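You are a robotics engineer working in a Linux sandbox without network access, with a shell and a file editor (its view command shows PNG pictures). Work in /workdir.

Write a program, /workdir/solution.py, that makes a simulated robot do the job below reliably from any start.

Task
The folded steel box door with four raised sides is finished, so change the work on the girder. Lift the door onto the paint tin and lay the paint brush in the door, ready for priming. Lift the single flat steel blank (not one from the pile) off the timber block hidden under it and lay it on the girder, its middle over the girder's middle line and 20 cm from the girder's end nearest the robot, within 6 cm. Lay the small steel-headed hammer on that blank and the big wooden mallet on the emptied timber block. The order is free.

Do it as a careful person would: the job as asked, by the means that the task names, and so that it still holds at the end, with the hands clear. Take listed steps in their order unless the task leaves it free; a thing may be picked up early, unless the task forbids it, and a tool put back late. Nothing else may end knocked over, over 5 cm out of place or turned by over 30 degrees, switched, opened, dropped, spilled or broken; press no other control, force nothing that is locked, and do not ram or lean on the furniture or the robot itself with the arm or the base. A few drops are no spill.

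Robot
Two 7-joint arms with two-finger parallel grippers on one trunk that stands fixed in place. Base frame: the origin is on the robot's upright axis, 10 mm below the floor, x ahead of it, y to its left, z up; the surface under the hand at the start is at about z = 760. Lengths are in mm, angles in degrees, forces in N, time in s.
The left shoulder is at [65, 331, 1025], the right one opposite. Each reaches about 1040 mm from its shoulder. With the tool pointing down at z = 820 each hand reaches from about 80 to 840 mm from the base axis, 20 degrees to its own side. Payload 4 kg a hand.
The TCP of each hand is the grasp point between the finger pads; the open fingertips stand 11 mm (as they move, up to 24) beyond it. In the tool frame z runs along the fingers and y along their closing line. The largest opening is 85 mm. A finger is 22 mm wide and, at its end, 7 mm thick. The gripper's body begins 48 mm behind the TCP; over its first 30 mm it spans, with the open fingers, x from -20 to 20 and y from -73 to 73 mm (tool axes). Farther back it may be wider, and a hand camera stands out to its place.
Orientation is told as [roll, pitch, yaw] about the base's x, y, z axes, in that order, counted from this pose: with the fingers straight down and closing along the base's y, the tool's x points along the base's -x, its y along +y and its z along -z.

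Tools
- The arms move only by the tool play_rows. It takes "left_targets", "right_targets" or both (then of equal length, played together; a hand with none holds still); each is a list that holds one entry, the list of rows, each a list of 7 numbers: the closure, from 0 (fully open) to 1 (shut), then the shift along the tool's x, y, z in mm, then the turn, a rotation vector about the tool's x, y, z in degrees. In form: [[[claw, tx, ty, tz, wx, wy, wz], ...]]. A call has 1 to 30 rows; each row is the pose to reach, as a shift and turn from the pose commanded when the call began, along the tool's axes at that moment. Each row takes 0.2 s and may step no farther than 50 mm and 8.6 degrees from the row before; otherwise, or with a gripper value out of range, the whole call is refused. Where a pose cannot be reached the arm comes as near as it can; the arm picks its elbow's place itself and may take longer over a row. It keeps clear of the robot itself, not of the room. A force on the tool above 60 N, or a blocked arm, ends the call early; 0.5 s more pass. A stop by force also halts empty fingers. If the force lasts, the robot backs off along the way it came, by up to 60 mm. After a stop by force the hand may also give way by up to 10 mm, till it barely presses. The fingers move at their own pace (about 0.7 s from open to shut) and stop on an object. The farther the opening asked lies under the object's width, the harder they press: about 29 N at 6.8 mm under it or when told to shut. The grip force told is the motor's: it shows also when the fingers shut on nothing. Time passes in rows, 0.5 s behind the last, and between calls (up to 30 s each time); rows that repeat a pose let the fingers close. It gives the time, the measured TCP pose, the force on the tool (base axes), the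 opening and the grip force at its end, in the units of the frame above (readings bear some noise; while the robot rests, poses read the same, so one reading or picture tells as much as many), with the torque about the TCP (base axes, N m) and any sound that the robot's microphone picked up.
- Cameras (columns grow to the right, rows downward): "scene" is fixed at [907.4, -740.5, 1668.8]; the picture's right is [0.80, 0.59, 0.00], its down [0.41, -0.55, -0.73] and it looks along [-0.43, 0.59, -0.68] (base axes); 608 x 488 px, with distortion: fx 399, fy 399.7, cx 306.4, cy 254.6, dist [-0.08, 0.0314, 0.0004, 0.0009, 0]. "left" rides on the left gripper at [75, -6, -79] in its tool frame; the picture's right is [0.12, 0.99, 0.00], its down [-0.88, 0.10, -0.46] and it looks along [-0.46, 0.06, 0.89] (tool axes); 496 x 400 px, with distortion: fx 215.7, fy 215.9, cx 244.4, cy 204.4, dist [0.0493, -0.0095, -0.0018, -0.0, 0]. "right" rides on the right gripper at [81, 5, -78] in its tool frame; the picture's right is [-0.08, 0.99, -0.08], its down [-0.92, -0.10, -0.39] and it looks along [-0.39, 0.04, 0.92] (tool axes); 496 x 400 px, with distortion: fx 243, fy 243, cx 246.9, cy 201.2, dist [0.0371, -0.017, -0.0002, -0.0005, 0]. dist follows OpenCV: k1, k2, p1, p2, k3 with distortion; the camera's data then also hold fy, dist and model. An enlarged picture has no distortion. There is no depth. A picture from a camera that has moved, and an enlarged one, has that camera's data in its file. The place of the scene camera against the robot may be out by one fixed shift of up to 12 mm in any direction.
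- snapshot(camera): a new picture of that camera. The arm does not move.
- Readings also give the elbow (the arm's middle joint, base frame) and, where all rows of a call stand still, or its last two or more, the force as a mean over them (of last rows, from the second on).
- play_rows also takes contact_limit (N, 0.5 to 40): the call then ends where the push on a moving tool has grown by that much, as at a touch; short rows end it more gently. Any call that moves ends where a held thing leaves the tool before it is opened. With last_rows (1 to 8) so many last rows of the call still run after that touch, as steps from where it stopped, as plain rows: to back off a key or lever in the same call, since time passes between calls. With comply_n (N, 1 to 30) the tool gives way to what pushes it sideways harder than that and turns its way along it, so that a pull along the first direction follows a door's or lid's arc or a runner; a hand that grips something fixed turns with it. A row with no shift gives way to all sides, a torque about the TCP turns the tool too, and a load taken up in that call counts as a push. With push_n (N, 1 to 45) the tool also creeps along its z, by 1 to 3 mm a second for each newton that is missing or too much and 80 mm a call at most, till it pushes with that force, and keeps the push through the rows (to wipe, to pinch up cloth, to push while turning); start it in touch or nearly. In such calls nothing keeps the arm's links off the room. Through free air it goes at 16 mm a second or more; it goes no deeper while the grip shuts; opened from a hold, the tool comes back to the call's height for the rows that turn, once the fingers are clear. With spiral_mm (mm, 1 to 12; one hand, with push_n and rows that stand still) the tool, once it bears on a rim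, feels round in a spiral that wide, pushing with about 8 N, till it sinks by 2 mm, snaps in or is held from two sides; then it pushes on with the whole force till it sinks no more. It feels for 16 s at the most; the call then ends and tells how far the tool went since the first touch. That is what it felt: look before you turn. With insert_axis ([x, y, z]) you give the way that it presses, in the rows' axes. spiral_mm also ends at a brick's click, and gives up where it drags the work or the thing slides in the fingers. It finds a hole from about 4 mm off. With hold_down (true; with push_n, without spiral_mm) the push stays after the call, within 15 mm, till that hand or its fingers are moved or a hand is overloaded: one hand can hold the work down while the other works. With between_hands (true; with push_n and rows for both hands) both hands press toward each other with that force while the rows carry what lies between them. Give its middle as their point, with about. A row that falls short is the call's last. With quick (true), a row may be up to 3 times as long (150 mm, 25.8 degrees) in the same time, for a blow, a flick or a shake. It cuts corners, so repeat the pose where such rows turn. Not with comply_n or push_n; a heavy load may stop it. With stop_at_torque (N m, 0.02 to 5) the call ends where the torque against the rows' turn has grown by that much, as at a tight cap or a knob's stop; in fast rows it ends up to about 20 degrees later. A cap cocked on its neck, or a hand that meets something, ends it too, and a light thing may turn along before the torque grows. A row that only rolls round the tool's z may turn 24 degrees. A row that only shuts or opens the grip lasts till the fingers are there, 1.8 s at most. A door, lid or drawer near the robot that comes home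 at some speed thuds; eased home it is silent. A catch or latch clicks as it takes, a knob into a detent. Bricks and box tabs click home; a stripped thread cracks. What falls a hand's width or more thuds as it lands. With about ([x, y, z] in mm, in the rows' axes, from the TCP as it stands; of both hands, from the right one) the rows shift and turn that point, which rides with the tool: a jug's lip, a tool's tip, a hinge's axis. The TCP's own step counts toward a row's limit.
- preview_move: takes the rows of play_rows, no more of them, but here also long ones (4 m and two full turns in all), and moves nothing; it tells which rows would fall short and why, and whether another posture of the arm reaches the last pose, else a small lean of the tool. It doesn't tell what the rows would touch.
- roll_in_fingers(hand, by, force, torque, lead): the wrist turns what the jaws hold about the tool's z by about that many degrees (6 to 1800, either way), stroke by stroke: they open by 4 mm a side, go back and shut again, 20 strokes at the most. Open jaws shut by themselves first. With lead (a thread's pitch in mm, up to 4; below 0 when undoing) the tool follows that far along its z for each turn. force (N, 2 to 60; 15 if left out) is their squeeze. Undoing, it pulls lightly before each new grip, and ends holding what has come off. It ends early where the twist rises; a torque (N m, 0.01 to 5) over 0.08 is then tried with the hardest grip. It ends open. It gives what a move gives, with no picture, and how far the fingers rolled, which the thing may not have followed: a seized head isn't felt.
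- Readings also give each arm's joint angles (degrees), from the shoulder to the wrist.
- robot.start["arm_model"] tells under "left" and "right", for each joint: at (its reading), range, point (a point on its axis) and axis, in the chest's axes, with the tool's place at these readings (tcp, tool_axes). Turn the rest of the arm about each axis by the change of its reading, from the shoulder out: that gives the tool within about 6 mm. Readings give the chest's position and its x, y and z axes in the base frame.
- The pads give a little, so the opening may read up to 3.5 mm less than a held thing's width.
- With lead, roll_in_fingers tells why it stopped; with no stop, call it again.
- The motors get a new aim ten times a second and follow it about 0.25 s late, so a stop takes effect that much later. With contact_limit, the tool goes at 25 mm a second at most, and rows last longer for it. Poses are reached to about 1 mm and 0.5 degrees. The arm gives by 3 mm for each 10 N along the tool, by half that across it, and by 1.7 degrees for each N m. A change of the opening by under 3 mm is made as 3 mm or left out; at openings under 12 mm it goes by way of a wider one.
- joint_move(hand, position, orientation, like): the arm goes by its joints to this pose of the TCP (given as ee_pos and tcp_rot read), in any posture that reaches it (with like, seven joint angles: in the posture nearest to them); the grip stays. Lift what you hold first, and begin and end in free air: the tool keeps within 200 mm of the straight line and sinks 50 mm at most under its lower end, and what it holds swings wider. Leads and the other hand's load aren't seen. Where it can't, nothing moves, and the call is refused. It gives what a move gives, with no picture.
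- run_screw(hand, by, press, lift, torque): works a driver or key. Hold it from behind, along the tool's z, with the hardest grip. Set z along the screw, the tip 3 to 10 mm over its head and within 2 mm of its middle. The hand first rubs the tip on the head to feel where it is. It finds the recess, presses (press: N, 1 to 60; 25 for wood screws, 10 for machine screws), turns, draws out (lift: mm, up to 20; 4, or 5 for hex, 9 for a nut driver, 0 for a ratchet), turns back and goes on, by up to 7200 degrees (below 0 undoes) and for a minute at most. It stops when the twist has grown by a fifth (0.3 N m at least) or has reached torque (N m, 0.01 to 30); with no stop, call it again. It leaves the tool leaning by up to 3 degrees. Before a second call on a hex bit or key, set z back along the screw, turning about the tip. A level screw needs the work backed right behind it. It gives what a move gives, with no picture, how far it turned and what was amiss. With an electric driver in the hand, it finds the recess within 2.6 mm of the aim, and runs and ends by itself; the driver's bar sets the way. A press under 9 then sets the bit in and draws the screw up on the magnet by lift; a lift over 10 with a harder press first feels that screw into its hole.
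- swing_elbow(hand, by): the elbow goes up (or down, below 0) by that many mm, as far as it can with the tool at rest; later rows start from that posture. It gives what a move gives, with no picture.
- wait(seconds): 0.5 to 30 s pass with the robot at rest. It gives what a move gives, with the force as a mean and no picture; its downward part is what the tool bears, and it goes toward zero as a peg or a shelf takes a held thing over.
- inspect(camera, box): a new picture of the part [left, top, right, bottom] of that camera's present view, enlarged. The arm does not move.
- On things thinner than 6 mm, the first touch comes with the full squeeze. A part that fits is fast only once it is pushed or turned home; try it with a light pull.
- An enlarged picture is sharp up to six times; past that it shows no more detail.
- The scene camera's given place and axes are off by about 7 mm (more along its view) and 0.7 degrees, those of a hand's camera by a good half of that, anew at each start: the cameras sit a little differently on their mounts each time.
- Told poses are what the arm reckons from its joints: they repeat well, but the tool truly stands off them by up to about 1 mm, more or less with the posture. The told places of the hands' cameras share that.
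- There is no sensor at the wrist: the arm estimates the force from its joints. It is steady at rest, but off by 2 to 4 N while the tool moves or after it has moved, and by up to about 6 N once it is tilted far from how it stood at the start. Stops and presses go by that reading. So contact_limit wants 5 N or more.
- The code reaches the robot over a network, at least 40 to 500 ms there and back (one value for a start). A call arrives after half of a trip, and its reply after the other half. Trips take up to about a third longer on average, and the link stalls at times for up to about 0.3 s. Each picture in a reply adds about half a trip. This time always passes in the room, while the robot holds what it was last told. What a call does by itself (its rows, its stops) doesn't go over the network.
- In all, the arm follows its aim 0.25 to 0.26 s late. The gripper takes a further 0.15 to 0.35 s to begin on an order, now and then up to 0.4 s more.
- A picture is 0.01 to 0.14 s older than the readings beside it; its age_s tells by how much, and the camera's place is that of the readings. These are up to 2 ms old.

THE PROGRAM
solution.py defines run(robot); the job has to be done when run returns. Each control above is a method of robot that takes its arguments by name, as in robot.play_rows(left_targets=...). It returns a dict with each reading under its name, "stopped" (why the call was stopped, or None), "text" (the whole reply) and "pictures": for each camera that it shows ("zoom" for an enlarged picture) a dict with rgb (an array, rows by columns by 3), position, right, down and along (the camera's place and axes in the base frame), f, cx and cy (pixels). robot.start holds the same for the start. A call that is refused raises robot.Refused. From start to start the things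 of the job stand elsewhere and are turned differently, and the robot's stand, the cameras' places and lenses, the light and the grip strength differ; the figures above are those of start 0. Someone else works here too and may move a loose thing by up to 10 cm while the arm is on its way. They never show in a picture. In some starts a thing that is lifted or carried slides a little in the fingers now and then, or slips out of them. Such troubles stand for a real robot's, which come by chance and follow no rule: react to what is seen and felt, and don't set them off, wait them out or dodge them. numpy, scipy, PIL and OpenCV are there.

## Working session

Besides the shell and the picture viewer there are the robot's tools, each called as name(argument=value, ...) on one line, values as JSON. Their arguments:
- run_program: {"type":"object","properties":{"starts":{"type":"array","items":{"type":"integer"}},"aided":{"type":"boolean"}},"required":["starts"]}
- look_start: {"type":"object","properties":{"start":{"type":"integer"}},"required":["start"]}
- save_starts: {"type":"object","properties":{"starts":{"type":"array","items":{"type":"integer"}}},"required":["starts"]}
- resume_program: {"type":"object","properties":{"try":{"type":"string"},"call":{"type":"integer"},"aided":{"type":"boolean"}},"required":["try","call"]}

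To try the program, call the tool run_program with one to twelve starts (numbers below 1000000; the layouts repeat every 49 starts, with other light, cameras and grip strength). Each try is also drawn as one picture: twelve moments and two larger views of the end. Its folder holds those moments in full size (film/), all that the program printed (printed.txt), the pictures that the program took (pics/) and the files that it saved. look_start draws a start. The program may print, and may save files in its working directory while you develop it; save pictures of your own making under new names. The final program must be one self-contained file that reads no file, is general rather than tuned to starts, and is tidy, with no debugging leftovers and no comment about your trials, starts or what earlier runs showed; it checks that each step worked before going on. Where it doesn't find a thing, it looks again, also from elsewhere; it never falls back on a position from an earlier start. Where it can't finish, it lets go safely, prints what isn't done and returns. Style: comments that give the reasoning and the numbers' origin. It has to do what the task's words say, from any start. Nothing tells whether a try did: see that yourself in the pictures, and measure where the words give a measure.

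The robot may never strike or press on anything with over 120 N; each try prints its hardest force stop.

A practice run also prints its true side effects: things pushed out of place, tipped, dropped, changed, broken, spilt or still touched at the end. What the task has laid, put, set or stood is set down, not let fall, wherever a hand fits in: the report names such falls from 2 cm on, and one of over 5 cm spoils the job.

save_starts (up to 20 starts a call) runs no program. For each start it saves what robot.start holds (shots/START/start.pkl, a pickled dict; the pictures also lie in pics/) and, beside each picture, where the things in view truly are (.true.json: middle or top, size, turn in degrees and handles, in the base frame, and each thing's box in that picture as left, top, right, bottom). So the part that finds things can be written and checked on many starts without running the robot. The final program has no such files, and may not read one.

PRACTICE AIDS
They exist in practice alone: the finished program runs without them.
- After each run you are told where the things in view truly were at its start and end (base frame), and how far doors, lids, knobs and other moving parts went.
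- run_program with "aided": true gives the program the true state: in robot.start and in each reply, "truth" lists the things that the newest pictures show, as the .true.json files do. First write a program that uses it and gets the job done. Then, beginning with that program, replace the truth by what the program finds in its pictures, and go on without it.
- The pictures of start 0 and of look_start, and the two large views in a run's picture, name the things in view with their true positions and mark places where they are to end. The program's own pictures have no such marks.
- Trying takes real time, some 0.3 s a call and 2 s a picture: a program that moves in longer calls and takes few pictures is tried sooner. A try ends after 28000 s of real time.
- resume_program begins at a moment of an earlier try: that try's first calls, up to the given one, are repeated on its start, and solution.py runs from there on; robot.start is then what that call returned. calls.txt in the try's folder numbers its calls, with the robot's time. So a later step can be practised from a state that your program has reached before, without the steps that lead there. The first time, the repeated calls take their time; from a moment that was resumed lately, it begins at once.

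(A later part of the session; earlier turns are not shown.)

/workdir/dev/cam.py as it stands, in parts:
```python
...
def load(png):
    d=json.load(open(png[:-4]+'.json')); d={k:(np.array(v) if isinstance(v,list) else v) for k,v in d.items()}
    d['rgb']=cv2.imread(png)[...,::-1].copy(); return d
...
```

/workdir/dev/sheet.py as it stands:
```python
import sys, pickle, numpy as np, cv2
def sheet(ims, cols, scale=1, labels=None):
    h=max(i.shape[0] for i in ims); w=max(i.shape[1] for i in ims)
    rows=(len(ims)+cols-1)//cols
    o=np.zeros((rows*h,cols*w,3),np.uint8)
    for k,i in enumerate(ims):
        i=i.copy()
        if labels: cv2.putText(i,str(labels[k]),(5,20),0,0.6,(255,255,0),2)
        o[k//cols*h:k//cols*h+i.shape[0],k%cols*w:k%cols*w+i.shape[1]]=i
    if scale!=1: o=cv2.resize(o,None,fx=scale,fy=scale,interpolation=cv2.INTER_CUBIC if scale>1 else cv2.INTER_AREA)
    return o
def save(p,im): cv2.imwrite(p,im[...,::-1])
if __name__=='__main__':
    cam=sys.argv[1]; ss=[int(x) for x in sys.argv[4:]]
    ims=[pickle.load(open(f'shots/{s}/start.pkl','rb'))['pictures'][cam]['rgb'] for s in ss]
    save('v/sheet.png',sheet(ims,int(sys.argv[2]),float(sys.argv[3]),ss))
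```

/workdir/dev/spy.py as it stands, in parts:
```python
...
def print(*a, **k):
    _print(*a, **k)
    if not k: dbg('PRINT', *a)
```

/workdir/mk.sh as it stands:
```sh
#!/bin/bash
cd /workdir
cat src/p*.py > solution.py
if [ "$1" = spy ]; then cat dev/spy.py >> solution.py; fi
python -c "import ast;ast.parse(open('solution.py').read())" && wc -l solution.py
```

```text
truly, at the start (base frame, mm): folded box door middle [694.0, 118.0, 925.0], turned -86.0 degrees; paint tin middle [759.0, -341.0, 826.0], turned 151.0 degrees; paint brush middle [373.0, 62.0, 755.0], turned 132.0 degrees; sheet metal blank middle [569.0, 490.0, 925.0], turned -86.0 degrees; steel girder middle [1327.0, 165.0, 835.0], turned -86.0 degrees; ball-pein hammer middle [496.0, -289.0, 758.0], turned 116.0 degrees; wooden mallet middle [310.0, 395.0, 779.0], turned -87.0 degrees; timber block middle [569.0, 490.0, 835.0], turned -86.0 degrees; lock end hem of the folded box door middle [526.0, 107.0, 965.0], turned to 172.0 degrees (shut 0.0, open 90.0); lock end flange of the folded box door middle [525.0, 107.0, 947.0], turned to 90.0 degrees (shut 0.0, open 90.0); right side hem of the folded box door middle [703.0, -19.0, 965.0], turned to 172.0 degrees (shut 0.0, open 90.0); right side flange of the folded box door middle [703.0, -20.0, 947.0], turned to 90.0 degrees (shut 0.0, open 90.0); right side hem of the seventh blank middle [581.0, 300.0, 925.0], turned to 0.0 degrees (shut 0.0, open 90.0); lock end hem of the seventh blank middle [348.0, 475.0, 925.0], turned to 0.0 degrees (shut 0.0, open 90.0); lock end flange of the seventh blank middle [377.0, 477.0, 925.0], turned to 0.0 degrees (shut 0.0, open 90.0); right side flange of the seventh blank middle [579.0, 329.0,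 925.0], turned to 0.0 degrees (shut 0.0, open 90.0)
truly, at the end (base frame, mm): folded box door middle [759.0, -342.0, 906.0], turned -110.0 degrees; paint brush middle [757.0, -342.0, 915.0], turned 115.0 degrees; sheet metal blank middle [727.0, 121.0, 925.0], turned -78.0 degrees; steel girder middle [1327.0, 165.0, 835.0], turned -86.0 degrees; ball-pein hammer middle [739.0, 106.0, 937.0], turned 124.0 degrees; wooden mallet middle [479.0, 479.0, 944.0], turned -4.0 degrees; timber block middle [569.0, 490.0, 835.0], turned -86.0 degrees; lock end hem of the folded box door middle [601.0, -284.0, 946.0], turned to 172.0 degrees (shut 0.0, open 90.0); lock end flange of the folded box door middle [600.0, -284.0, 928.0], turned to 90.0 degrees (shut 0.0, open 90.0); right side hem of the folded box door middle [712.0, -471.0, 946.0], turned to 172.0 degrees (shut 0.0, open 90.0)
truly, parts that move: lock end hem of the folded box door turns from 0 (shut) to 90 (open) degrees: 172 at the start, 172 to 172 on the way, 172 at the end; lock end flange of the folded box door turns from 0 (shut) to 90 (open) degrees: 90 at the start, 90 to 90 on the way, 90 at the end; right side hem of the folded box door turns from 0 (shut) to 90 (open) degrees: 172 at the start, 172 to 172 on the way, 172 at the end; right side flange of the folded box door turns from 0 (shut) to 90 (open) degrees: 90 at the start, 90 to 90 on the way, 90 at the end; right side hem of the seventh blank turns from 0 (shut) to 90 (open) degrees: 0 at the start, 0 to 0 on the way, -0 at the end; lock end hem of the seventh blank turns from 0 (shut) to 90 (open) degrees: 0 at the start, 0 to 0 on the way, -0 at the end; lock end flange of the seventh blank turns from 0 (shut) to 90 (open) degrees: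 0 at the start, 0 to 0 on the way, -0 at the end; right side flange of the seventh blank turns from 0 (shut) to 90 (open) degrees: 0 at the start, 0 to 0 on the way, 0 at the end
All five things are seen in their places.

start 1028: the program ran to its end; ended at 664 s after 219 calls; force stops 0; side effects: none; picture: runs/036_start1028/film.png
truly, at the start (base frame, mm): folded box door middle [698.0, -94.0, 926.0], turned -94.0 degrees; paint tin middle [821.0, -464.0, 827.0], turned -34.0 degrees; paint brush middle [282.0, -245.0, 756.0], turned -91.0 degrees; sheet metal blank middle [626.0, 292.0, 926.0], turned -94.0 degrees; steel girder middle [1332.0, -136.0, 836.0], turned -94.0 degrees; ball-pein hammer middle [400.0, -460.0, 759.0], turned 160.0 degrees; wooden mallet middle [392.0, 352.0, 780.0], turned -90.0 degrees; timber block middle [626.0, 292.0, 836.0], turned -94.0 degrees; lock end flange of the seventh blank middle [434.0, 306.0, 926.0], turned to 0.0 degrees (shut 0.0, open 90.0); lock end hem of the seventh blank middle [405.0, 308.0, 926.0], turned to 0.0 degrees (shut 0.0, open 90.0); right side flange of the seventh blank middle [614.0, 132.0, 926.0], turned to 0.0 degrees (shut 0.0, open 90.0); right side hem of the seventh blank middle [612.0, 102.0, 926.0], turned to 0.0 degrees (shut 0.0, open 90.0); lock end hem of the folded box door middle [531.0, -82.0, 966.0], turned to 172.0 degrees (shut 0.0, open 90.0); lock end flange of the folded box door middle [530.0, -82.0, 948.0], turned to 90.0 degrees (shut 0.0, open 90.0); left side hem of the folded box door middle [708.0, 43.0, 966.0], turned to 172.0 degrees (shut 0.0, open 90.0); left side flange of the folded box door middle [708.0, 44.0, 948.0], turned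 to 90.0 degrees (shut 0.0, open 90.0)
truly, at the end (base frame, mm): folded box door middle [815.0, -463.0, 907.0], turned -99.0 degrees; paint brush middle [817.0, -464.0, 916.0], turned -23.0 degrees; sheet metal blank middle [726.0, -93.0, 926.0], turned -85.0 degrees; steel girder middle [1332.0, -136.0, 836.0], turned -94.0 degrees; ball-pein hammer middle [664.0, -83.0, 938.0], turned -169.0 degrees; wooden mallet middle [543.0, 293.0, 946.0], turned -12.0 degrees; timber block middle [626.0, 292.0, 836.0], turned -94.0 degrees; lock end hem of the folded box door middle [649.0, -438.0, 947.0], turned to 172.0 degrees (shut 0.0, open 90.0)
truly, parts that move: lock end flange of the seventh blank turns from 0 (shut) to 90 (open) degrees: 0 at the start, 0 to 0 on the way, -0 at the end; lock end hem of the seventh blank turns from 0 (shut) to 90 (open) degrees: 0 at the start, 0 to 0 on the way, -0 at the end; right side flange of the seventh blank turns from 0 (shut) to 90 (open) degrees: 0 at the start, 0 to 0 on the way, 0 at the end; right side hem of the seventh blank turns from 0 (shut) to 90 (open) degrees: 0 at the start, 0 to 0 on the way, 0 at the end; lock end hem of the folded box door turns from 0 (shut) to 90 (open) degrees: 172 at the start, 172 to 172 on the way, 172 at the end; lock end flange of the folded box door turns from 0 (shut) to 90 (open) degrees: 90 at the start, 90 to 90 on the way, 90 at the end; left side hem of the folded box door turns from 0 (shut) to 90 (open) degrees: 172 at the start, 172 to 172 on the way, 172 at the end; left side flange of the folded box door turns from 0 (shut) to 90 (open) degrees: 90 at the start, 90 to 90 on the way, 90 at the end
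All five things are seen in their places.

start 1032: the program ran to its end; ended at 703 s after 243 calls; force stops 0; side effects: none; picture: runs/036_start1032/film.png
truly, at the start (base frame, mm): folded box door middle [670.0, 228.0, 932.0], turned -84.0 degrees; paint tin middle [791.0, -246.0, 833.0], turned 35.0 degrees; paint brush middle [409.0, 36.0, 763.0], turned 82.0 degrees; sheet metal blank middle [534.0, 596.0, 932.0], turned -84.0 degrees; steel girder middle [1302.0, 294.0, 843.0], turned -84.0 degrees; ball-pein hammer middle [442.0, -231.0, 766.0], turned 50.0 degrees; wooden mallet middle [268.0, 442.0, 786.0], turned -75.0 degrees; lock end hem of the folded box door middle [503.0, 211.0, 972.0], turned to 172.0 degrees (shut 0.0, open 90.0); lock end flange of the folded box door middle [502.0, 211.0, 955.0], turned to 90.0 degrees (shut 0.0, open 90.0); right side hem of the seventh blank middle [552.0, 406.0, 932.0], turned to 0.0 degrees (shut 0.0, open 90.0); right side flange of the seventh blank middle [549.0, 435.0, 932.0], turned to 0.0 degrees (shut 0.0, open 90.0); left side hem of the folded box door middle [657.0, 365.0, 972.0], turned to 172.0 degrees (shut 0.0, open 90.0); left side flange of the folded box door middle [657.0, 366.0, 955.0], turned to 90.0 degrees (shut 0.0, open 90.0); lock end flange of the seventh blank middle [343.0, 577.0, 932.0], turned to 0.0 degrees (shut 0.0, open 90.0); lock end hem of the seventh blank middle [314.0, 574.0, 932.0], turned to 0.0 degrees (shut 0.0, open 90.0); right side hem of the folded box door middle [684.0, 91.0, 972.0], turned to 172.0 degrees (shut 0.0, open 90.0)
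truly, at the end (base frame, mm): folded box door middle [793.0, -246.0, 913.0], turned -77.0 degrees; paint tin middle [791.0, -246.0, 833.0], turned 35.0 degrees; paint brush middle [792.0, -246.0, 922.0], turned 118.0 degrees; sheet metal blank middle [705.0, 230.0, 932.0], turned -84.0 degrees; steel girder middle [1302.0, 294.0, 843.0], turned -84.0 degrees; ball-pein hammer middle [688.0, 216.0, 944.0], turned 126.0 degrees; wooden mallet middle [447.0, 583.0, 951.0], turned -2.0 degrees; timber block middle [534.0, 596.0, 843.0], turned -84.0 degrees; lock end hem of the seventh blank middle [485.0, 206.0, 932.0], turned to -0.0 degrees (shut 0.0, open 90.0); lock end flange of the seventh blank middle [514.0, 209.0, 932.0], turned to -0.0 degrees (shut 0.0, open 90.0); left side hem of the seventh blank middle [684.0, 419.0, 932.0], turned to -0.0 degrees (shut 0.0, open 90.0); lock end hem of the folded box door middle [629.0, -284.0, 953.0], turned to 172.0 degrees (shut 0.0, open 90.0); lock end flange of the folded box door middle [628.0, -285.0, 936.0], turned to 90.0 degrees (shut 0.0, open 90.0); left side flange of the seventh blank middle [687.0, 390.0, 932.0], turned to -0.0 degrees (shut 0.0, open 90.0)
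truly, parts that move: lock end hem of the folded box door turns from 0 (shut) to 90 (open) degrees: 172 at the start, 172 to 172 on the way, 172 at the end; lock end flange of the folded box door turns from 0 (shut) to 90 (open) degrees: 90 at the start, 90 to 90 on the way, 90 at the end; right side hem of the seventh blank turns from 0 (shut) to 90 (open) degrees: 0 at the start, 0 to 0 on the way, -0 at the end; right side flange of the seventh blank turns from 0 (shut) to 90 (open) degrees: 0 at the start, 0 to 0 on the way, 0 at the end; left side hem of the folded box door turns from 0 (shut) to 90 (open) degrees: 172 at the start, 172 to 172.1 on the way, 172.1 at the end; left side flange of the folded box door turns from 0 (shut) to 90 (open) degrees: 90 at the start, 89.9 to 90 on the way, 89.9 at the end; lock end flange of the seventh blank turns from 0 (shut) to 90 (open) degrees: 0 at the start, 0 to 0 on the way, -0 at the end; lock end hem of the seventh blank turns from 0 (shut) to 90 (open) degrees: 0 at the start, 0 to 0 on the way, -0 at the end
All five things are seen in their places.

start 1036: the program ran to its end; ended at 688 s after 221 calls; force stops 0; side effects: none; picture: runs/036_start1036/film.png
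truly, at the start (base frame, mm): folded box door middle [730.0, -57.0, 923.0], turned -91.0 degrees; paint tin middle [775.0, -558.0, 825.0], turned -165.0 degrees; paint brush middle [422.0, -166.0, 754.0], turned 97.0 degrees; sheet metal blank middle [636.0, 324.0, 923.0], turned -91.0 degrees; steel girder middle [1365.0, -63.0, 834.0], turned -91.0 degrees; ball-pein hammer middle [280.0, -228.0, 757.0], turned -84.0 degrees; wooden mallet middle [347.0, 123.0, 777.0], turned -148.0 degrees; timber block middle [636.0, 324.0, 834.0], turned -91.0 degrees; lock end hem of the folded box door middle [562.0, -55.0, 964.0], turned to 172.0 degrees (shut 0.0, open 90.0); lock end flange of the folded box door middle [561.0, -55.0, 946.0], turned to 90.0 degrees (shut 0.0, open 90.0); right side hem of the seventh blank middle [633.0, 133.0, 923.0], turned to 0.0 degrees (shut 0.0, open 90.0); right side flange of the seventh blank middle [633.0, 163.0, 923.0], turned to 0.0 degrees (shut 0.0, open 90.0); lock end flange of the seventh blank middle [444.0, 327.0, 923.0], turned to 0.0 degrees (shut 0.0, open 90.0); lock end hem of the seventh blank middle [415.0, 327.0, 923.0], turned to 0.0 degrees (shut 0.0, open 90.0); left side hem of the folded box door middle [732.0, 81.0, 964.0], turned to 172.0 degrees (shut 0.0, open 90.0); left side flange of the folded box door middle [732.0, 81.0, 946.0], turned to 90.0 degrees (shut 0.0, open 90.0)
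truly, at the end (base frame, mm): folded box door middle [774.0, -558.0, 904.0], turned -122.0 degrees; paint tin middle [775.0, -558.0, 825.0], turned -165.0 degrees; paint brush middle [771.0, -557.0, 913.0], turned 88.0 degrees; sheet metal blank middle [765.0, -60.0, 923.0], turned -79.0 degrees; steel girder middle [1365.0, -63.0, 834.0], turned -91.0 degrees; ball-pein hammer middle [749.0, -40.0, 935.0], turned -46.0 degrees; wooden mallet middle [545.0, 320.0, 942.0], turned -9.0 degrees; timber block middle [636.0, 324.0, 834.0], turned -91.0 degrees; lock end hem of the folded box door middle [632.0, -468.0, 945.0], turned to 172.0 degrees (shut 0.0, open 90.0); lock end flange of the folded box door middle [631.0, -467.0, 927.0], turned to 90.0 degrees (shut 0.0, open 90.0); right side hem of the folded box door middle [700.0, -674.0, 945.0], turned to 172.1 degrees (shut 0.0, open 90.0)
truly, parts that move: lock end hem of the folded box door turns from 0 (shut) to 90 (open) degrees: 172 at the start, 172 to 172 on the way, 172 at the end; lock end flange of the folded box door turns from 0 (shut) to 90 (open) degrees: 90 at the start, 90 to 90 on the way, 90 at the end; right side hem of the seventh blank turns from 0 (shut) to 90 (open) degrees: 0 at the start, 0 to 0 on the way, -0 at the end; right side flange of the seventh blank turns from 0 (shut) to 90 (open) degrees: 0 at the start, 0 to 0 on the way, 0 at the end; lock end flange of the seventh blank turns from 0 (shut) to 90 (open) degrees: 0 at the start, 0 to 0 on the way, -0 at the end; lock end hem of the seventh blank turns from 0 (shut) to 90 (open) degrees: 0 at the start, 0 to 0 on the way, -0 at the end; left side hem of the folded box door turns from 0 (shut) to 90 (open) degrees: 172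 at the start, 172 to 172 on the way, 172 at the end; left side flange of the folded box door turns from 0 (shut) to 90 (open) degrees: 90 at the start, 90 to 90 on the way, 90 at the end
All five things are seen in their places.

start 1040: the program ran to its end; ended at 686 s after 245 calls; force stops 0; side effects: none; picture: runs/036_start1040/film.png
truly, at the start (base frame, mm): folded box door middle [669.0, 104.0, 922.0], turned -86.0 degrees; paint tin middle [732.0, -347.0, 824.0], turned -165.0 degrees; paint brush middle [340.0, 37.0, 753.0], turned -61.0 degrees; sheet metal blank middle [543.0, 476.0, 922.0], turned -86.0 degrees; steel girder middle [1302.0, 152.0, 833.0], turned -86.0 degrees; ball-pein hammer middle [394.0, -349.0, 756.0], turned 46.0 degrees; wooden mallet middle [320.0, 369.0, 776.0], turned -86.0 degrees; timber block middle [543.0, 476.0, 833.0], turned -86.0 degrees; lock end hem of the folded box door middle [501.0, 93.0, 963.0], turned to 172.0 degrees (shut 0.0, open 90.0); lock end flange of the folded box door middle [500.0, 93.0, 945.0], turned to 90.0 degrees (shut 0.0, open 90.0); right side hem of the folded box door middle [679.0, -33.0, 963.0], turned to 172.0 degrees (shut 0.0, open 90.0); right side hem of the seventh blank middle [556.0, 286.0, 922.0], turned to 0.0 degrees (shut 0.0, open 90.0); right side flange of the seventh blank middle [554.0, 315.0, 922.0], turned to 0.0 degrees (shut 0.0, open 90.0); right side flange of the folded box door middle [679.0, -34.0, 945.0], turned to 90.0 degrees (shut 0.0, open 90.0); lock end flange of the seventh blank middle [352.0, 463.0, 922.0], turned to 0.0 degrees (shut 0.0, open 90.0); left side hem of the folded box door middle [659.0, 242.0, 963.0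], turned to 172.0 degrees (shut 0.0, open 90.0)
truly, at the end (base frame, mm): folded box door middle [734.0, -351.0, 903.0], turned -118.0 degrees; paint brush middle [732.0, -350.0, 912.0], turned -89.0 degrees; sheet metal blank middle [726.0, 121.0, 922.0], turned -109.0 degrees; steel girder middle [1302.0, 152.0, 833.0], turned -86.0 degrees; ball-pein hammer middle [664.0, 88.0, 934.0], turned -161.0 degrees; wooden mallet middle [458.0, 465.0, 942.0], turned -4.0 degrees; timber block middle [543.0, 476.0, 833.0], turned -86.0 degrees; right side hem of the folded box door middle [668.0, -472.0, 944.0], turned to 172.1 degrees (shut 0.0, open 90.0); right side flange of the folded box door middle [668.0, -473.0, 926.0], turned to 90.0 degrees (shut 0.0, open 90.0); lock end hem of the folded box door middle [586.0, -271.0, 944.0], turned to 172.0 degrees (shut 0.0, open 90.0); lock end flange of the folded box door middle [585.0, -271.0, 926.0], turned to 90.0 degrees (shut 0.0, open 90.0); lock end hem of the seventh blank middle [518.0, 194.0, 922.0], turned to 0.0 degrees (shut 0.0, open 90.0)
truly, parts that move: lock end hem of the folded box door turns from 0 (shut) to 90 (open) degrees: 172 at the start, 172 to 172 on the way, 172 at the end; lock end flange of the folded box door turns from 0 (shut) to 90 (open) degrees: 90 at the start, 90 to 90 on the way, 90 at the end; right side hem of the folded box door turns from 0 (shut) to 90 (open) degrees: 172 at the start, 172 to 172.1 on the way, 172.1 at the end; right side hem of the seventh blank turns from 0 (shut) to 90 (open) degrees: 0 at the start, 0 to 0 on the way, -0 at the end; right side flange of the seventh blank turns from 0 (shut) to 90 (open) degrees: 0 at the start, 0 to 0 on the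 way, 0 at the end; right side flange of the folded box door turns from 0 (shut) to 90 (open) degrees: 90 at the start, 90 to 90 on the way, 90 at the end; lock end flange of the seventh blank turns from 0 (shut) to 90 (open) degrees: 0 at the start, 0 to 0 on the way, 0 at the end; left side hem of the folded box door turns from 0 (shut) to 90 (open) degrees: 172 at the start, 172 to 172.1 on the way, 172.1 at the end
While moving the brush: it slipped out of the fingers.
All five things are seen in their places.

start 1044: the program ran to its end; ended at 686 s after 239 calls; force stops 0; side effects: none; picture: runs/036_start1044/film.png
truly, at the start (base frame, mm): folded box door middle [731.0, 18.0, 918.0], turned -96.0 degrees; paint tin middle [534.0, -429.0, 819.0], turned 9.0 degrees; paint brush middle [468.0, -127.0, 749.0], turned 170.0 degrees; sheet metal blank middle [670.0, 406.0, 918.0], turned -96.0 degrees; steel girder middle [1363.0, -43.0, 829.0], turned -96.0 degrees; ball-pein hammer middle [352.0, -392.0, 752.0], turned 86.0 degrees; wooden mallet middle [415.0, 131.0, 772.0], turned 85.0 degrees; timber block middle [670.0, 406.0, 829.0], turned -96.0 degrees; lock end hem of the folded box door middle [563.0, 36.0, 958.0], turned to 172.0 degrees (shut 0.0, open 90.0); lock end flange of the folded box door middle [563.0, 36.0, 941.0], turned to 90.0 degrees (shut 0.0, open 90.0); right side hem of the seventh blank middle [651.0, 217.0, 918.0], turned to 0.0 degrees (shut 0.0, open 90.0); right side flange of the seventh blank middle [654.0, 246.0, 918.0], turned to 0.0 degrees (shut 0.0, open 90.0); lock end hem of the seventh blank middle [451.0, 429.0, 918.0], turned to 0.0 degrees (shut 0.0, open 90.0); lock end flange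 of the seventh blank middle [480.0, 426.0, 918.0], turned to 0.0 degrees (shut 0.0, open 90.0); left side hem of the folded box door middle [745.0, 155.0, 958.0], turned to 172.0 degrees (shut 0.0, open 90.0); left side flange of the folded box door middle [745.0, 156.0, 941.0], turned to 90.0 degrees (shut 0.0, open 90.0)
truly, at the end (base frame, mm): folded box door middle [535.0, -429.0, 899.0], turned -96.0 degrees; paint brush middle [534.0, -428.0, 908.0], turned 174.0 degrees; sheet metal blank middle [763.0, 11.0, 918.0], turned -101.0 degrees; steel girder middle [1363.0, -43.0, 829.0], turned -96.0 degrees; ball-pein hammer middle [694.0, 33.0, 930.0], turned -157.0 degrees; wooden mallet middle [584.0, 421.0, 937.0], turned 2.0 degrees; timber block middle [670.0, 406.0, 829.0], turned -96.0 degrees; lock end hem of the folded box door middle [368.0, -412.0, 939.0], turned to 172.0 degrees (shut 0.0, open 90.0); lock end flange of the folded box door middle [367.0, -411.0, 922.0], turned to 90.0 degrees (shut 0.0, open 90.0); right side hem of the folded box door middle [521.0, -566.0, 939.0], turned to 172.0 degrees (shut 0.0, open 90.0); right side flange of the folded box door middle [521.0, -567.0, 922.0], turned to 90.0 degrees (shut 0.0, open 90.0); left side hem of the folded box door middle [549.0, -292.0, 939.0], turned to 172.1 degrees (shut 0.0, open 90.0); left side flange of the folded box door middle [549.0, -291.0, 922.0], turned to 89.9 degrees (shut 0.0, open 90.0); hinge end hem of the folded box door middle [702.0, -446.0, 939.0], turned to 172.0 degrees (shut 0.0, open 90.0); hinge end flange of the folded box door middle [703.0, -446.0, 922.0], turned to 90.0 degrees (shut 0.0, open 90.0)
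truly, parts that move: lock end hem of the folded box door turns from 0 (shut) to 90 (open) degrees: 172 at the start, 172 to 172 on the way, 172 at the end; lock end flange of the folded box door turns from 0 (shut) to 90 (open) degrees: 90 at the start, 90 to 90 on the way, 90 at the end; right side hem of the seventh blank turns from 0 (shut) to 90 (open) degrees: 0 at the start, 0 to 0 on the way, -0 at the end; right side flange of the seventh blank turns from 0 (shut) to 90 (open) degrees: 0 at the start, 0 to 0 on the way, -0 at the end; lock end hem of the seventh blank turns from 0 (shut) to 90 (open) degrees: 0 at the start, 0 to 0 on the way, -0 at the end; lock end flange of the seventh blank turns from 0 (shut) to 90 (open) degrees: 0 at the start, 0 to 0 on the way, -0 at the end; left side hem of the folded box door turns from 0 (shut) to 90 (open) degrees: 172 at the start, 172 to 172.1 on the way, 172.1 at the end; left side flange of the folded box door turns from 0 (shut) to 90 (open) degrees: 90 at the start, 89.9 to 90 on the way, 89.9 at the end
All five things are seen in their places.
```

```bash
cd /workdir; cat > dev/meas.py <<'E'
import numpy as np,sys
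# start | tin xyz | door xyz | brush xyz | blank xyz | girder xyz yaw | hammer xyz | mallet xyz | block xyz
for line in sys.stdin:
    v=np.array(line.split(),float)
    if not len(v): continue
    s=v[0]; tin,door,br,bl,g=v[1:16].reshape(5,3); yaw=np.radians(v[16]+90); ha,ma,bk=v[17:].reshape(3,3)
    R=np.array([[np.cos(yaw),np.sin(yaw)],[-np.sin(yaw),np.cos(yaw)]])
    f=lambda a,b:'%s dz%+.0f'%((R@(a-b)[:2]).round().astype(int),(a-b)[2])
    p=R@(bl-g)[:2]+[800,0]
    print(int(s),'door-tin',f(door,tin),'| brush-door',f(br,door),'| blank from end',p.round().astype(int),'off %.0f'%np.hypot(p[0]-200,p[1]),'| hammer-blank',f(ha,bl),'| mallet-block',f(ma,bk))
E
python dev/meas.py <<'E'
1000 676 -431 826 678 -432 905 677 -433 914 761 8 924 1356 10 835 -88 771 1 936 519 346 944 606 356 835
1004 729 -433 831 732 -435 911 731 -437 920 711 149 930 1283 182 841 -88 723 139 942 445 527 949 536 534 841
1008 713 -649 826 707 -648 905 706 -648 914 747 -49 924 1348 -92 835 -94 709 -44 937 556 338 944 643 338 835
1012 603 -339 838 604 -339 918 561 -273 926 701 142 937 1295 116 848 -93 706 131 949 488 524 956 578 525 848
1016 687 -455 829 689 -456 908 685 -453 917 804 50 927 1398 19 838 -93 748 63 940 605 439 948 686 438 838
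1020 676 -443 823 677 -443 903 675 -442 912 717 66 922 1319 12 833 -96 675 57 934 534 480 940 624 459 833
1024 759 -341 826 759 -342 906 757 -342 915 727 121 925 1327 165 835 -86 739 106 937 479 479 944 569 490 835
1028 821 -464 827 815 -463 907 817 -464 916 726 -93 926 1332 -136 836 -94 664 -83 938 543 293 946 626 292 836
1032 791 -246 833 793 -246 913 792 -246 922 705 230 932 1302 294 843 -84 688 216 944 447 583 951 534 596 843
1036 775 -558 825 774 -558 904 771 -557 913 765 -60 923 1365 -63 834 -91 749 -40 935 545 320 942 636 324 834
1040 732 -347 824 734 -351 903 732 -350 912 726 121 922 1302 152 833 -86 664 88 934 458 465 942 543 476 833
1044 534 -429 819 535 -429 899 534 -428 908 763 11 918 1363 -43 829 -96 694 33 930 584 421 937 670 406 829
E
```

```text
1000 door-tin [ 2 -1] dz+79 | brush-door [-1 -1] dz+9 | blank from end [205  19] off 19 | hammer-blank [10 -7] dz+12 | mallet-block [-87  -7] dz+109
1004 door-tin [ 3 -2] dz+80 | brush-door [-1 -2] dz+9 | blank from end [227 -13] off 30 | hammer-blank [ 12 -10] dz+12 | mallet-block [-91  -4] dz+108
1008 door-tin [-6  1] dz+79 | brush-door [-1  0] dz+9 | blank from end [197   1] off 3 | hammer-blank [-38   2] dz+13 | mallet-block [-87  -6] dz+109
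1012 door-tin [1 0] dz+80 | brush-door [-46  64] dz+8 | blank from end [205  -5] off 7 | hammer-blank [  6 -11] dz+12 | mallet-block [-90  -6] dz+108
1016 door-tin [ 2 -1] dz+79 | brush-door [-4  3] dz+9 | blank from end [205   0] off 5 | hammer-blank [-57  10] dz+13 | mallet-block [-81  -3] dz+110
1020 door-tin [1 0] dz+80 | brush-door [-2  1] dz+9 | blank from end [196  -9] off 10 | hammer-blank [-41 -13] dz+12 | mallet-block [-92  11] dz+107
1024 door-tin [ 0 -1] dz+80 | brush-door [-2  0] dz+9 | blank from end [198  -2] off 3 | hammer-blank [ 11 -16] dz+12 | mallet-block [-91  -5] dz+109
1028 door-tin [-6  1] dz+80 | brush-door [ 2 -1] dz+9 | blank from end [192   1] off 8 | hammer-blank [-63   6] dz+12 | mallet-block [-83  -5] dz+110
1032 door-tin [2 0] dz+80 | brush-door [-1  0] dz+9 | blank from end [200  -1] off 1 | hammer-blank [-18 -12] dz+12 | mallet-block [-88  -4] dz+108
1036 door-tin [-1  0] dz+79 | brush-door [-3  1] dz+9 | blank from end [200  -7] off 7 | hammer-blank [-16  20] dz+12 | mallet-block [-91  -6] dz+108
1040 door-tin [ 2 -4] dz+79 | brush-door [-2  1] dz+9 | blank from end [223   9] off 25 | hammer-blank [-64 -29] dz+12 | mallet-block [-86  -5] dz+109
1044 door-tin [1 0] dz+80 | brush-door [-1  1] dz+9 | blank from end [198  -9] off 9 | hammer-blank [-71  15] dz+12 | mallet-block [-87   6] dz+108
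```

View /workdir/runs/036_start1012/film.png

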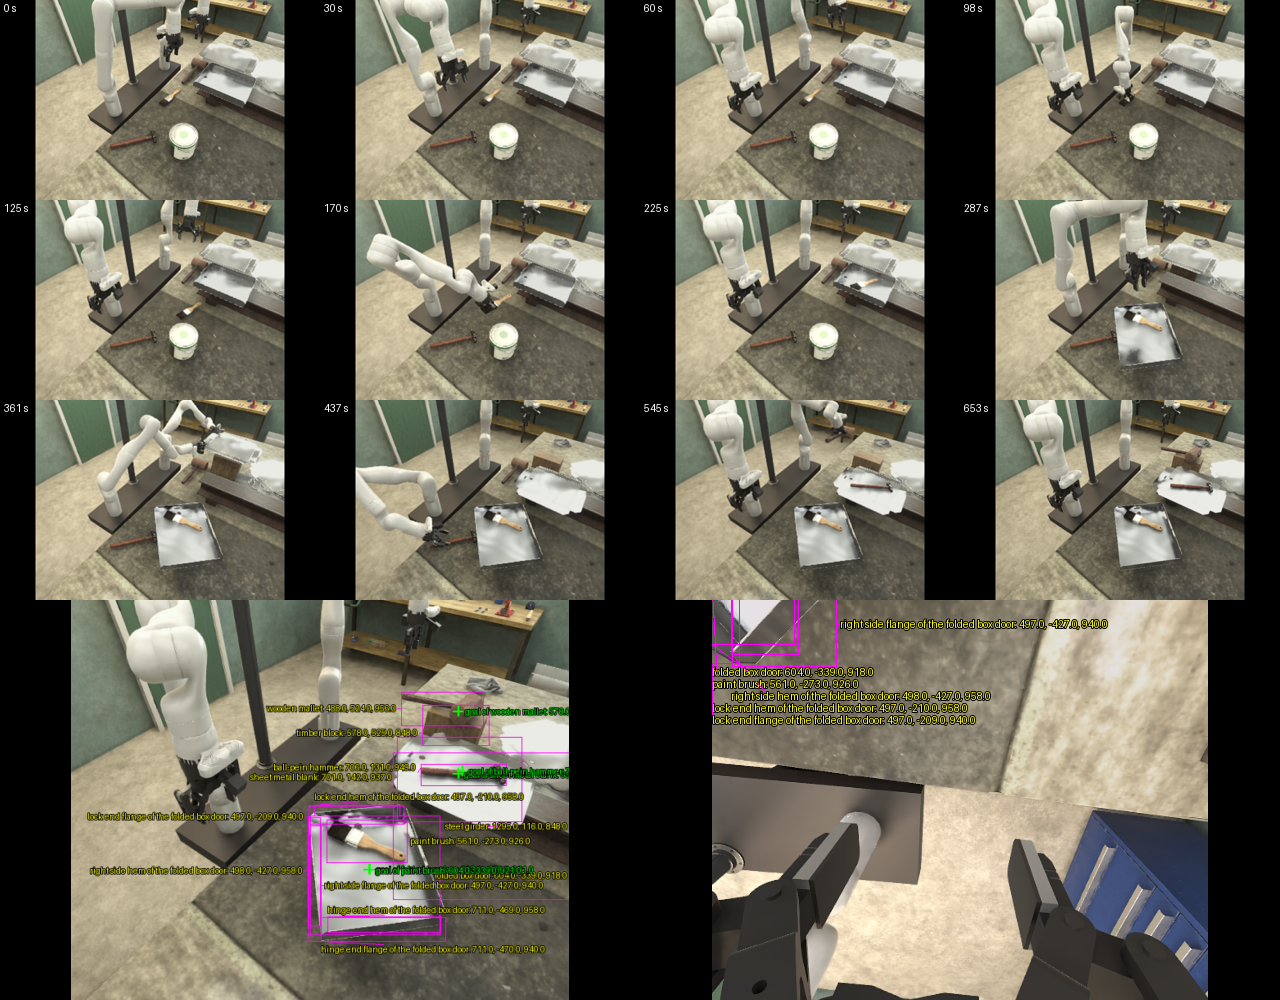

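```bash
cd /workdir; ls runs/036_start1012/pics | grep png | tr '\n' ' '; grep snapshot runs/036_start1012/calls.txt | sed -n 13,32p | tr '\n' ';'; cat dev/show.py
```

```text
000_left.png 000_right.png 000_scene.png 005_right.png 009_right.png 011_right.png 015_right.png 019_right.png 024_left.png 027_left.png 029_left.png 033_left.png 037_left.png 042_left.png 045_left.png 057_left.png 063_left.png 073_right.png 076_right.png 083_right.png 093_right.png 097_left.png 100_right.png 102_right.png 112_left.png 113_right.png 115_left.png 116_right.png 120_right.png 133_right.png 135_right.png 138_right.png 140_right.png 145_left.png 147_left.png 158_left.png 159_right.png 181_left.png 184_left.png 190_right.png 193_right.png 200_right.png 212_right.png 215_right.png 218_left.png 220_left.png 226_left.png 228_left.png 235_left.png 245_left.png 248_left.png 252_right.png 254_right.png 256_right.png 258_right.png 263_left.png 266_left.png 268_left.png 271_left.png 273_left.png 277_left.png 44 112.7 s snapshot;48 125.2 s snapshot;56 147.0 s snapshot;58 158.0 s snapshot;64 177.9 s snapshot;72 198.7 s snapshot;75 204.6 s snapshot;78 210.0 s snapshot;80 213.8 s snapshot;88 238.5 s snapshot;89 238.6 s snapshot;91 241.5 s snapshot;92 241.7 s snapshot;96 249.2 s snapshot;107 279.2 s snapshot;109 283.4 s snapshot;111 287.5 s snapshot;113 291.8 s snapshot;117 306.4 s snapshot;119 309.5 s snapshot;import sys,cv2,numpy as np
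sys.path.insert(0,'dev'); from sheet import *
cols=int(sys.argv[1]); sc=float(sys.argv[2]); fs=sys.argv[3:]
save('v/sheet.png',sheet([cv2.imread(f)[...,::-1] for f in fs],cols,sc,[f.split('/')[1][:3]+'/'+f.split('/')[-1][:-4] for f in fs]))
```

```bash
cd /workdir && P=runs/036_start1012/pics; python dev/show.py 3 0.85 $P/097_left.png $P/113_right.png $P/116_right.png $P/120_right.png $P/133_right.png $P/135_right.png; sed -n 88,108p runs/036_start1012/calls.txt | tr '\n' ';'
```

```text
88 238.5 s snapshot;89 238.6 s snapshot;90 241.4 s play_rows;91 241.5 s snapshot;92 241.7 s snapshot;93 245.5 s play_rows;94 247.1 s play_rows;95 249.1 s play_rows;96 249.2 s snapshot;97 254.6 s play_rows;98 256.2 s play_rows;99 262.2 s play_rows;100 263.8 s play_rows;101 267.4 s play_rows;102 269.3 s play_rows;103 272.5 s joint_move;104 274.2 s joint_move;105 276.0 s play_rows;106 279.1 s joint_move;107 279.2 s snapshot;108 283.3 s joint_move;
```

View /workdir/v/sheet.png

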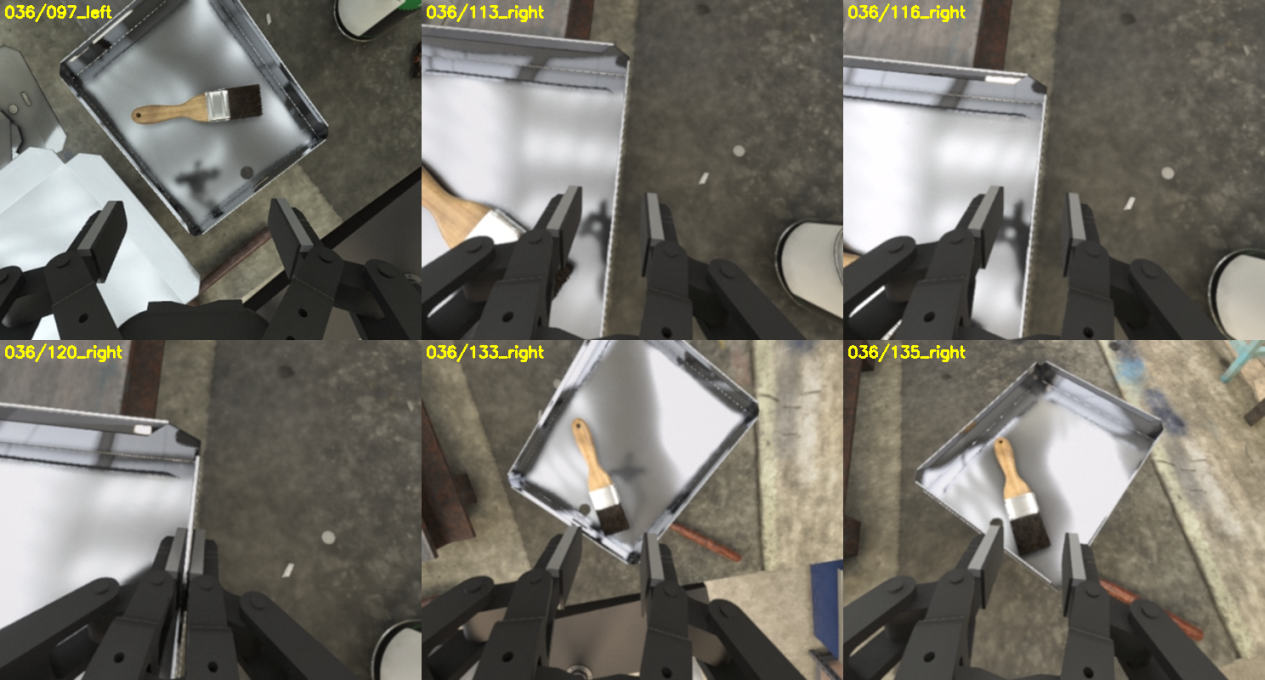

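```bash
cd /workdir && python - <<'E'
import sys,json,cv2,numpy as np; sys.path.insert(0,'dev')
from sheet import *
P='runs/036_start1012/pics/'; out=[]; names=['097_left','112_left','113_right','115_left','116_right','120_right']
for n in names:
    c=json.load(open(P+n+'.json')); im=cv2.imread(P+n+'.png')[...,::-1]
    z=950+(45 if n.startswith('120') else 0)
    x,y=np.mgrid[861:461:-1,341:-59:-1]; p=np.stack([x,y,0*x+z],-1).reshape(-1,3)-np.array(c['position'],float)
    l=p@np.array([c['right'],c['down'],c['along']]).T; l[:,2]=np.maximum(l[:,2],1)
    K=np.array([[c['f'],0,c['cx']],[0,c.get('fy',c['f']),c['cy']],[0,0,1]])
    uv=cv2.projectPoints(l,np.zeros(3),np.zeros(3),K,np.array(c['dist']))[0].reshape(400,400,2).astype(np.float32)
    uv[(np.hypot(l[:,0],l[:,1])/l[:,2]>1.6).reshape(400,400)]=-9
    o=cv2.remap(im,uv[...,0],uv[...,1],cv2.INTER_LINEAR).copy(); cv2.drawMarker(o,(200,200),(255,0,0)); out.append(o)
save('v/sheet.png',sheet(out,3,1,names))
E
```

```text
(no output)
```

View /workdir/v/sheet.png

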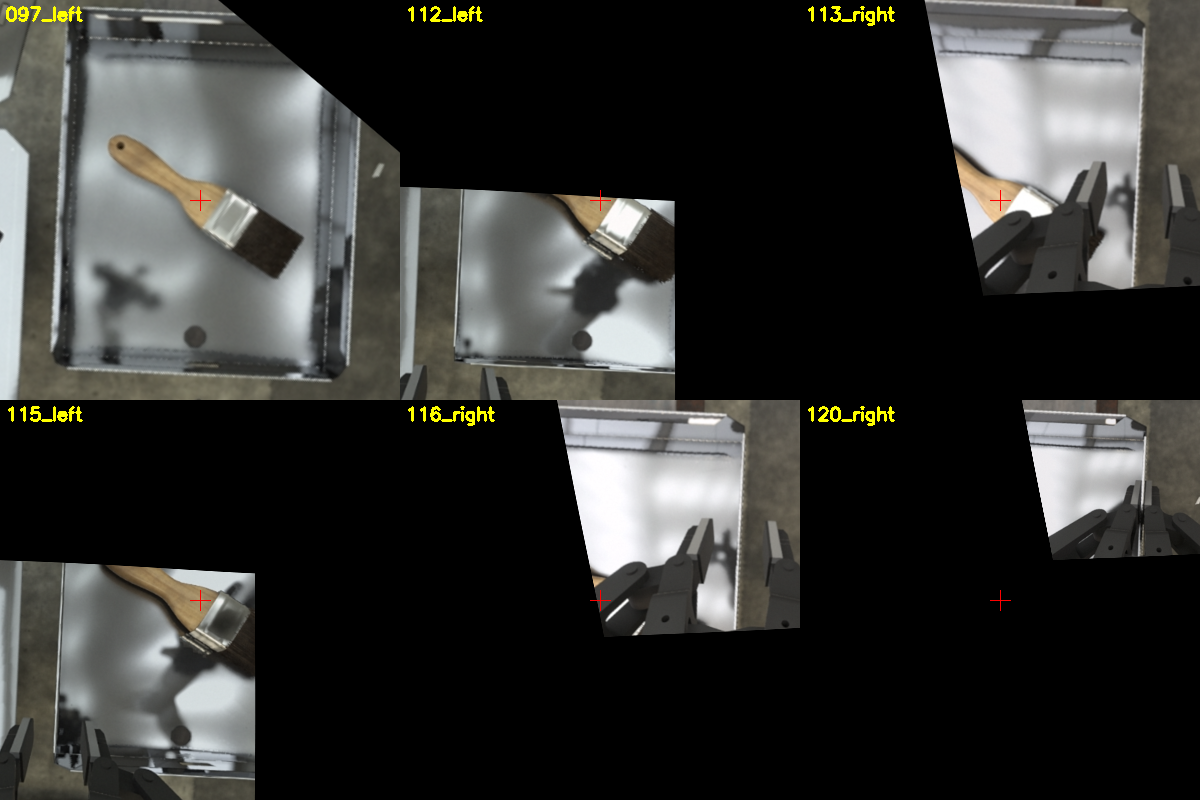

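```bash
cd /workdir && cat > solution.py <<'E'
def run(robot):
    r = robot.snapshot(camera="scene")
    for t in r["truth"]:
        if t["name"] in ("folded box door", "paint brush"): print(t["name"], t["centre"], t["yaw"], t["tilt"])
    print({k: v for k, v in robot.start.items() if k.endswith(("ee_pos", "tcp_rot", "force", "width"))})
E
```

```text
(no output)
```

resume_program(try="036_start1012", call=98, aided=true)

```text
start 1012: the program ran to its end; ended at 256 s after 1 calls; force stops 0; side effects: finished door east flange is still touched; finished door east hem is still touched; finished door west flange is still touched; finished door west hem is still touched; picture: runs/037_start1012/film.png
truly, at the start (base frame, mm): folded box door middle [661.0, 141.0, 937.0], turned -93.0 degrees; paint tin middle [603.0, -339.0, 838.0], turned -78.0 degrees; paint brush middle [328.0, -8.0, 767.0], turned -98.0 degrees; sheet metal blank middle [578.0, 525.0, 937.0], turned -93.0 degrees; steel girder middle [1295.0, 116.0, 848.0], turned -93.0 degrees; ball-pein hammer middle [339.0, -455.0, 771.0], turned 48.0 degrees; wooden mallet middle [340.0, 360.0, 791.0], turned 87.0 degrees; timber block middle [578.0, 525.0, 848.0], turned -93.0 degrees; lock end hem of the folded box door middle [493.0, 148.0, 977.0], turned to 172.0 degrees (shut 0.0, open 90.0); lock end flange of the folded box door middle [492.0, 148.0, 959.0], turned to 90.0 degrees (shut 0.0, open 90.0); right side hem of the seventh blank middle [569.0, 335.0, 937.0], turned to 0.0 degrees (shut 0.0, open 90.0); right side flange of the seventh blank middle [571.0, 364.0, 937.0], turned to 0.0 degrees (shut 0.0, open 90.0); left side hem of the folded box door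 middle [667.0, 278.0, 977.0], turned to 172.0 degrees (shut 0.0, open 90.0); right side hem of the folded box door middle [654.0, 3.0, 977.0], turned to 172.0 degrees (shut 0.0, open 90.0); left side flange of the folded box door middle [667.0, 279.0, 959.0], turned to 90.0 degrees (shut 0.0, open 90.0); right side flange of the folded box door middle [654.0, 2.0, 959.0], turned to 90.0 degrees (shut 0.0, open 90.0)
truly, at the end (base frame, mm): folded box door middle [604.0, -341.0, 951.0], turned -141.0 degrees; paint tin middle [603.0, -339.0, 838.0], turned -78.0 degrees; paint brush middle [562.0, -274.0, 958.0], turned -177.0 degrees; sheet metal blank middle [578.0, 525.0, 937.0], turned -93.0 degrees; steel girder middle [1295.0, 116.0, 848.0], turned -93.0 degrees; ball-pein hammer middle [339.0, -455.0, 771.0], turned 48.0 degrees; wooden mallet middle [340.0, 360.0, 791.0], turned 87.0 degrees; timber block middle [578.0, 525.0, 848.0], turned -93.0 degrees; right side flange of the folded box door middle [496.0, -428.0, 974.0], turned to 90.0 degrees (shut 0.0, open 90.0); right side hem of the folded box door middle [497.0, -427.0, 991.0], turned to 172.0 degrees (shut 0.0, open 90.0); left side hem of the folded box door middle [710.0, -254.0, 991.0], turned to 172.0 degrees (shut 0.0, open 90.0); left side flange of the folded box door middle [711.0, -253.0, 973.0], turned to 90.0 degrees (shut 0.0, open 90.0); lock end hem of the folded box door middle [498.0, -210.0, 990.0], turned to 172.0 degrees (shut 0.0, open 90.0); lock end flange of the folded box door middle [497.0, -210.0, 972.0], turned to 90.0 degrees (shut 0.0, open 90.0); hinge end hem of the folded box door middle [710.0, -471.0, 992.0], turned to 172.0 degrees (shut 0.0, open 90.0);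 hinge end flange of the folded box door middle [710.0, -472.0, 975.0], turned to 90.0 degrees (shut 0.0, open 90.0)
truly, parts that move: lock end hem of the folded box door turns from 0 (shut) to 90 (open) degrees: 172 at the start, 172 to 172 on the way, 172 at the end; lock end flange of the folded box door turns from 0 (shut) to 90 (open) degrees: 90 at the start, 90 to 90 on the way, 90 at the end; right side hem of the seventh blank turns from 0 (shut) to 90 (open) degrees: 0 at the start, 0 to 0 on the way, 0 at the end; right side flange of the seventh blank turns from 0 (shut) to 90 (open) degrees: 0 at the start, 0 to 0 on the way, 0 at the end; left side hem of the folded box door turns from 0 (shut) to 90 (open) degrees: 172 at the start, 172 to 172 on the way, 172 at the end; right side hem of the folded box door turns from 0 (shut) to 90 (open) degrees: 172 at the start, 172 to 172 on the way, 172 at the end; left side flange of the folded box door turns from 0 (shut) to 90 (open) degrees: 90 at the start, 90 to 90 on the way, 90 at the end; right side flange of the folded box door turns from 0 (shut) to 90 (open) degrees: 90 at the start, 90 to 90 on the way, 90 at the end
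folded box door [604.0, -341.0, 951.0] -141.0 0
paint brush [562.0, -274.0, 958.0] -177.0 179
{'left_ee_pos': [642.6, -168.5, 985.0], 'left_tcp_rot': [-0.3, 25.8, 129.2], 'left_wrist_force': [-0.2, 4.2, -4.5], 'left_grip_width': 2.3, 'left_finger_force': 23.7, 'right_ee_pos': [562.2, -506.4, 982.2], 'right_tcp_rot': [0.8, 34.8, 129.5], 'right_wrist_force': [-1.2, -1.5, -6.5], 'right_grip_width': 2.3, 'right_finger_force': 19.2}
```

```bash
cd /workdir && cp solution.py dev/probe.py && head -3 dev/probe.py && ./mk.sh && cmp solution.py runs/036_start1012/solution.py && cmp solution.py sol_v8.py && echo identical; ls runs | tail -3
```

```text
def run(robot):
    r = robot.snapshot(camera="scene")
    for t in r["truth"]:
1750 solution.py
identical
036_start1040
036_start1044
037_start1012
```

```bash
cd /workdir && cp dev/probe.py solution.py
```

```text
(no output)
```

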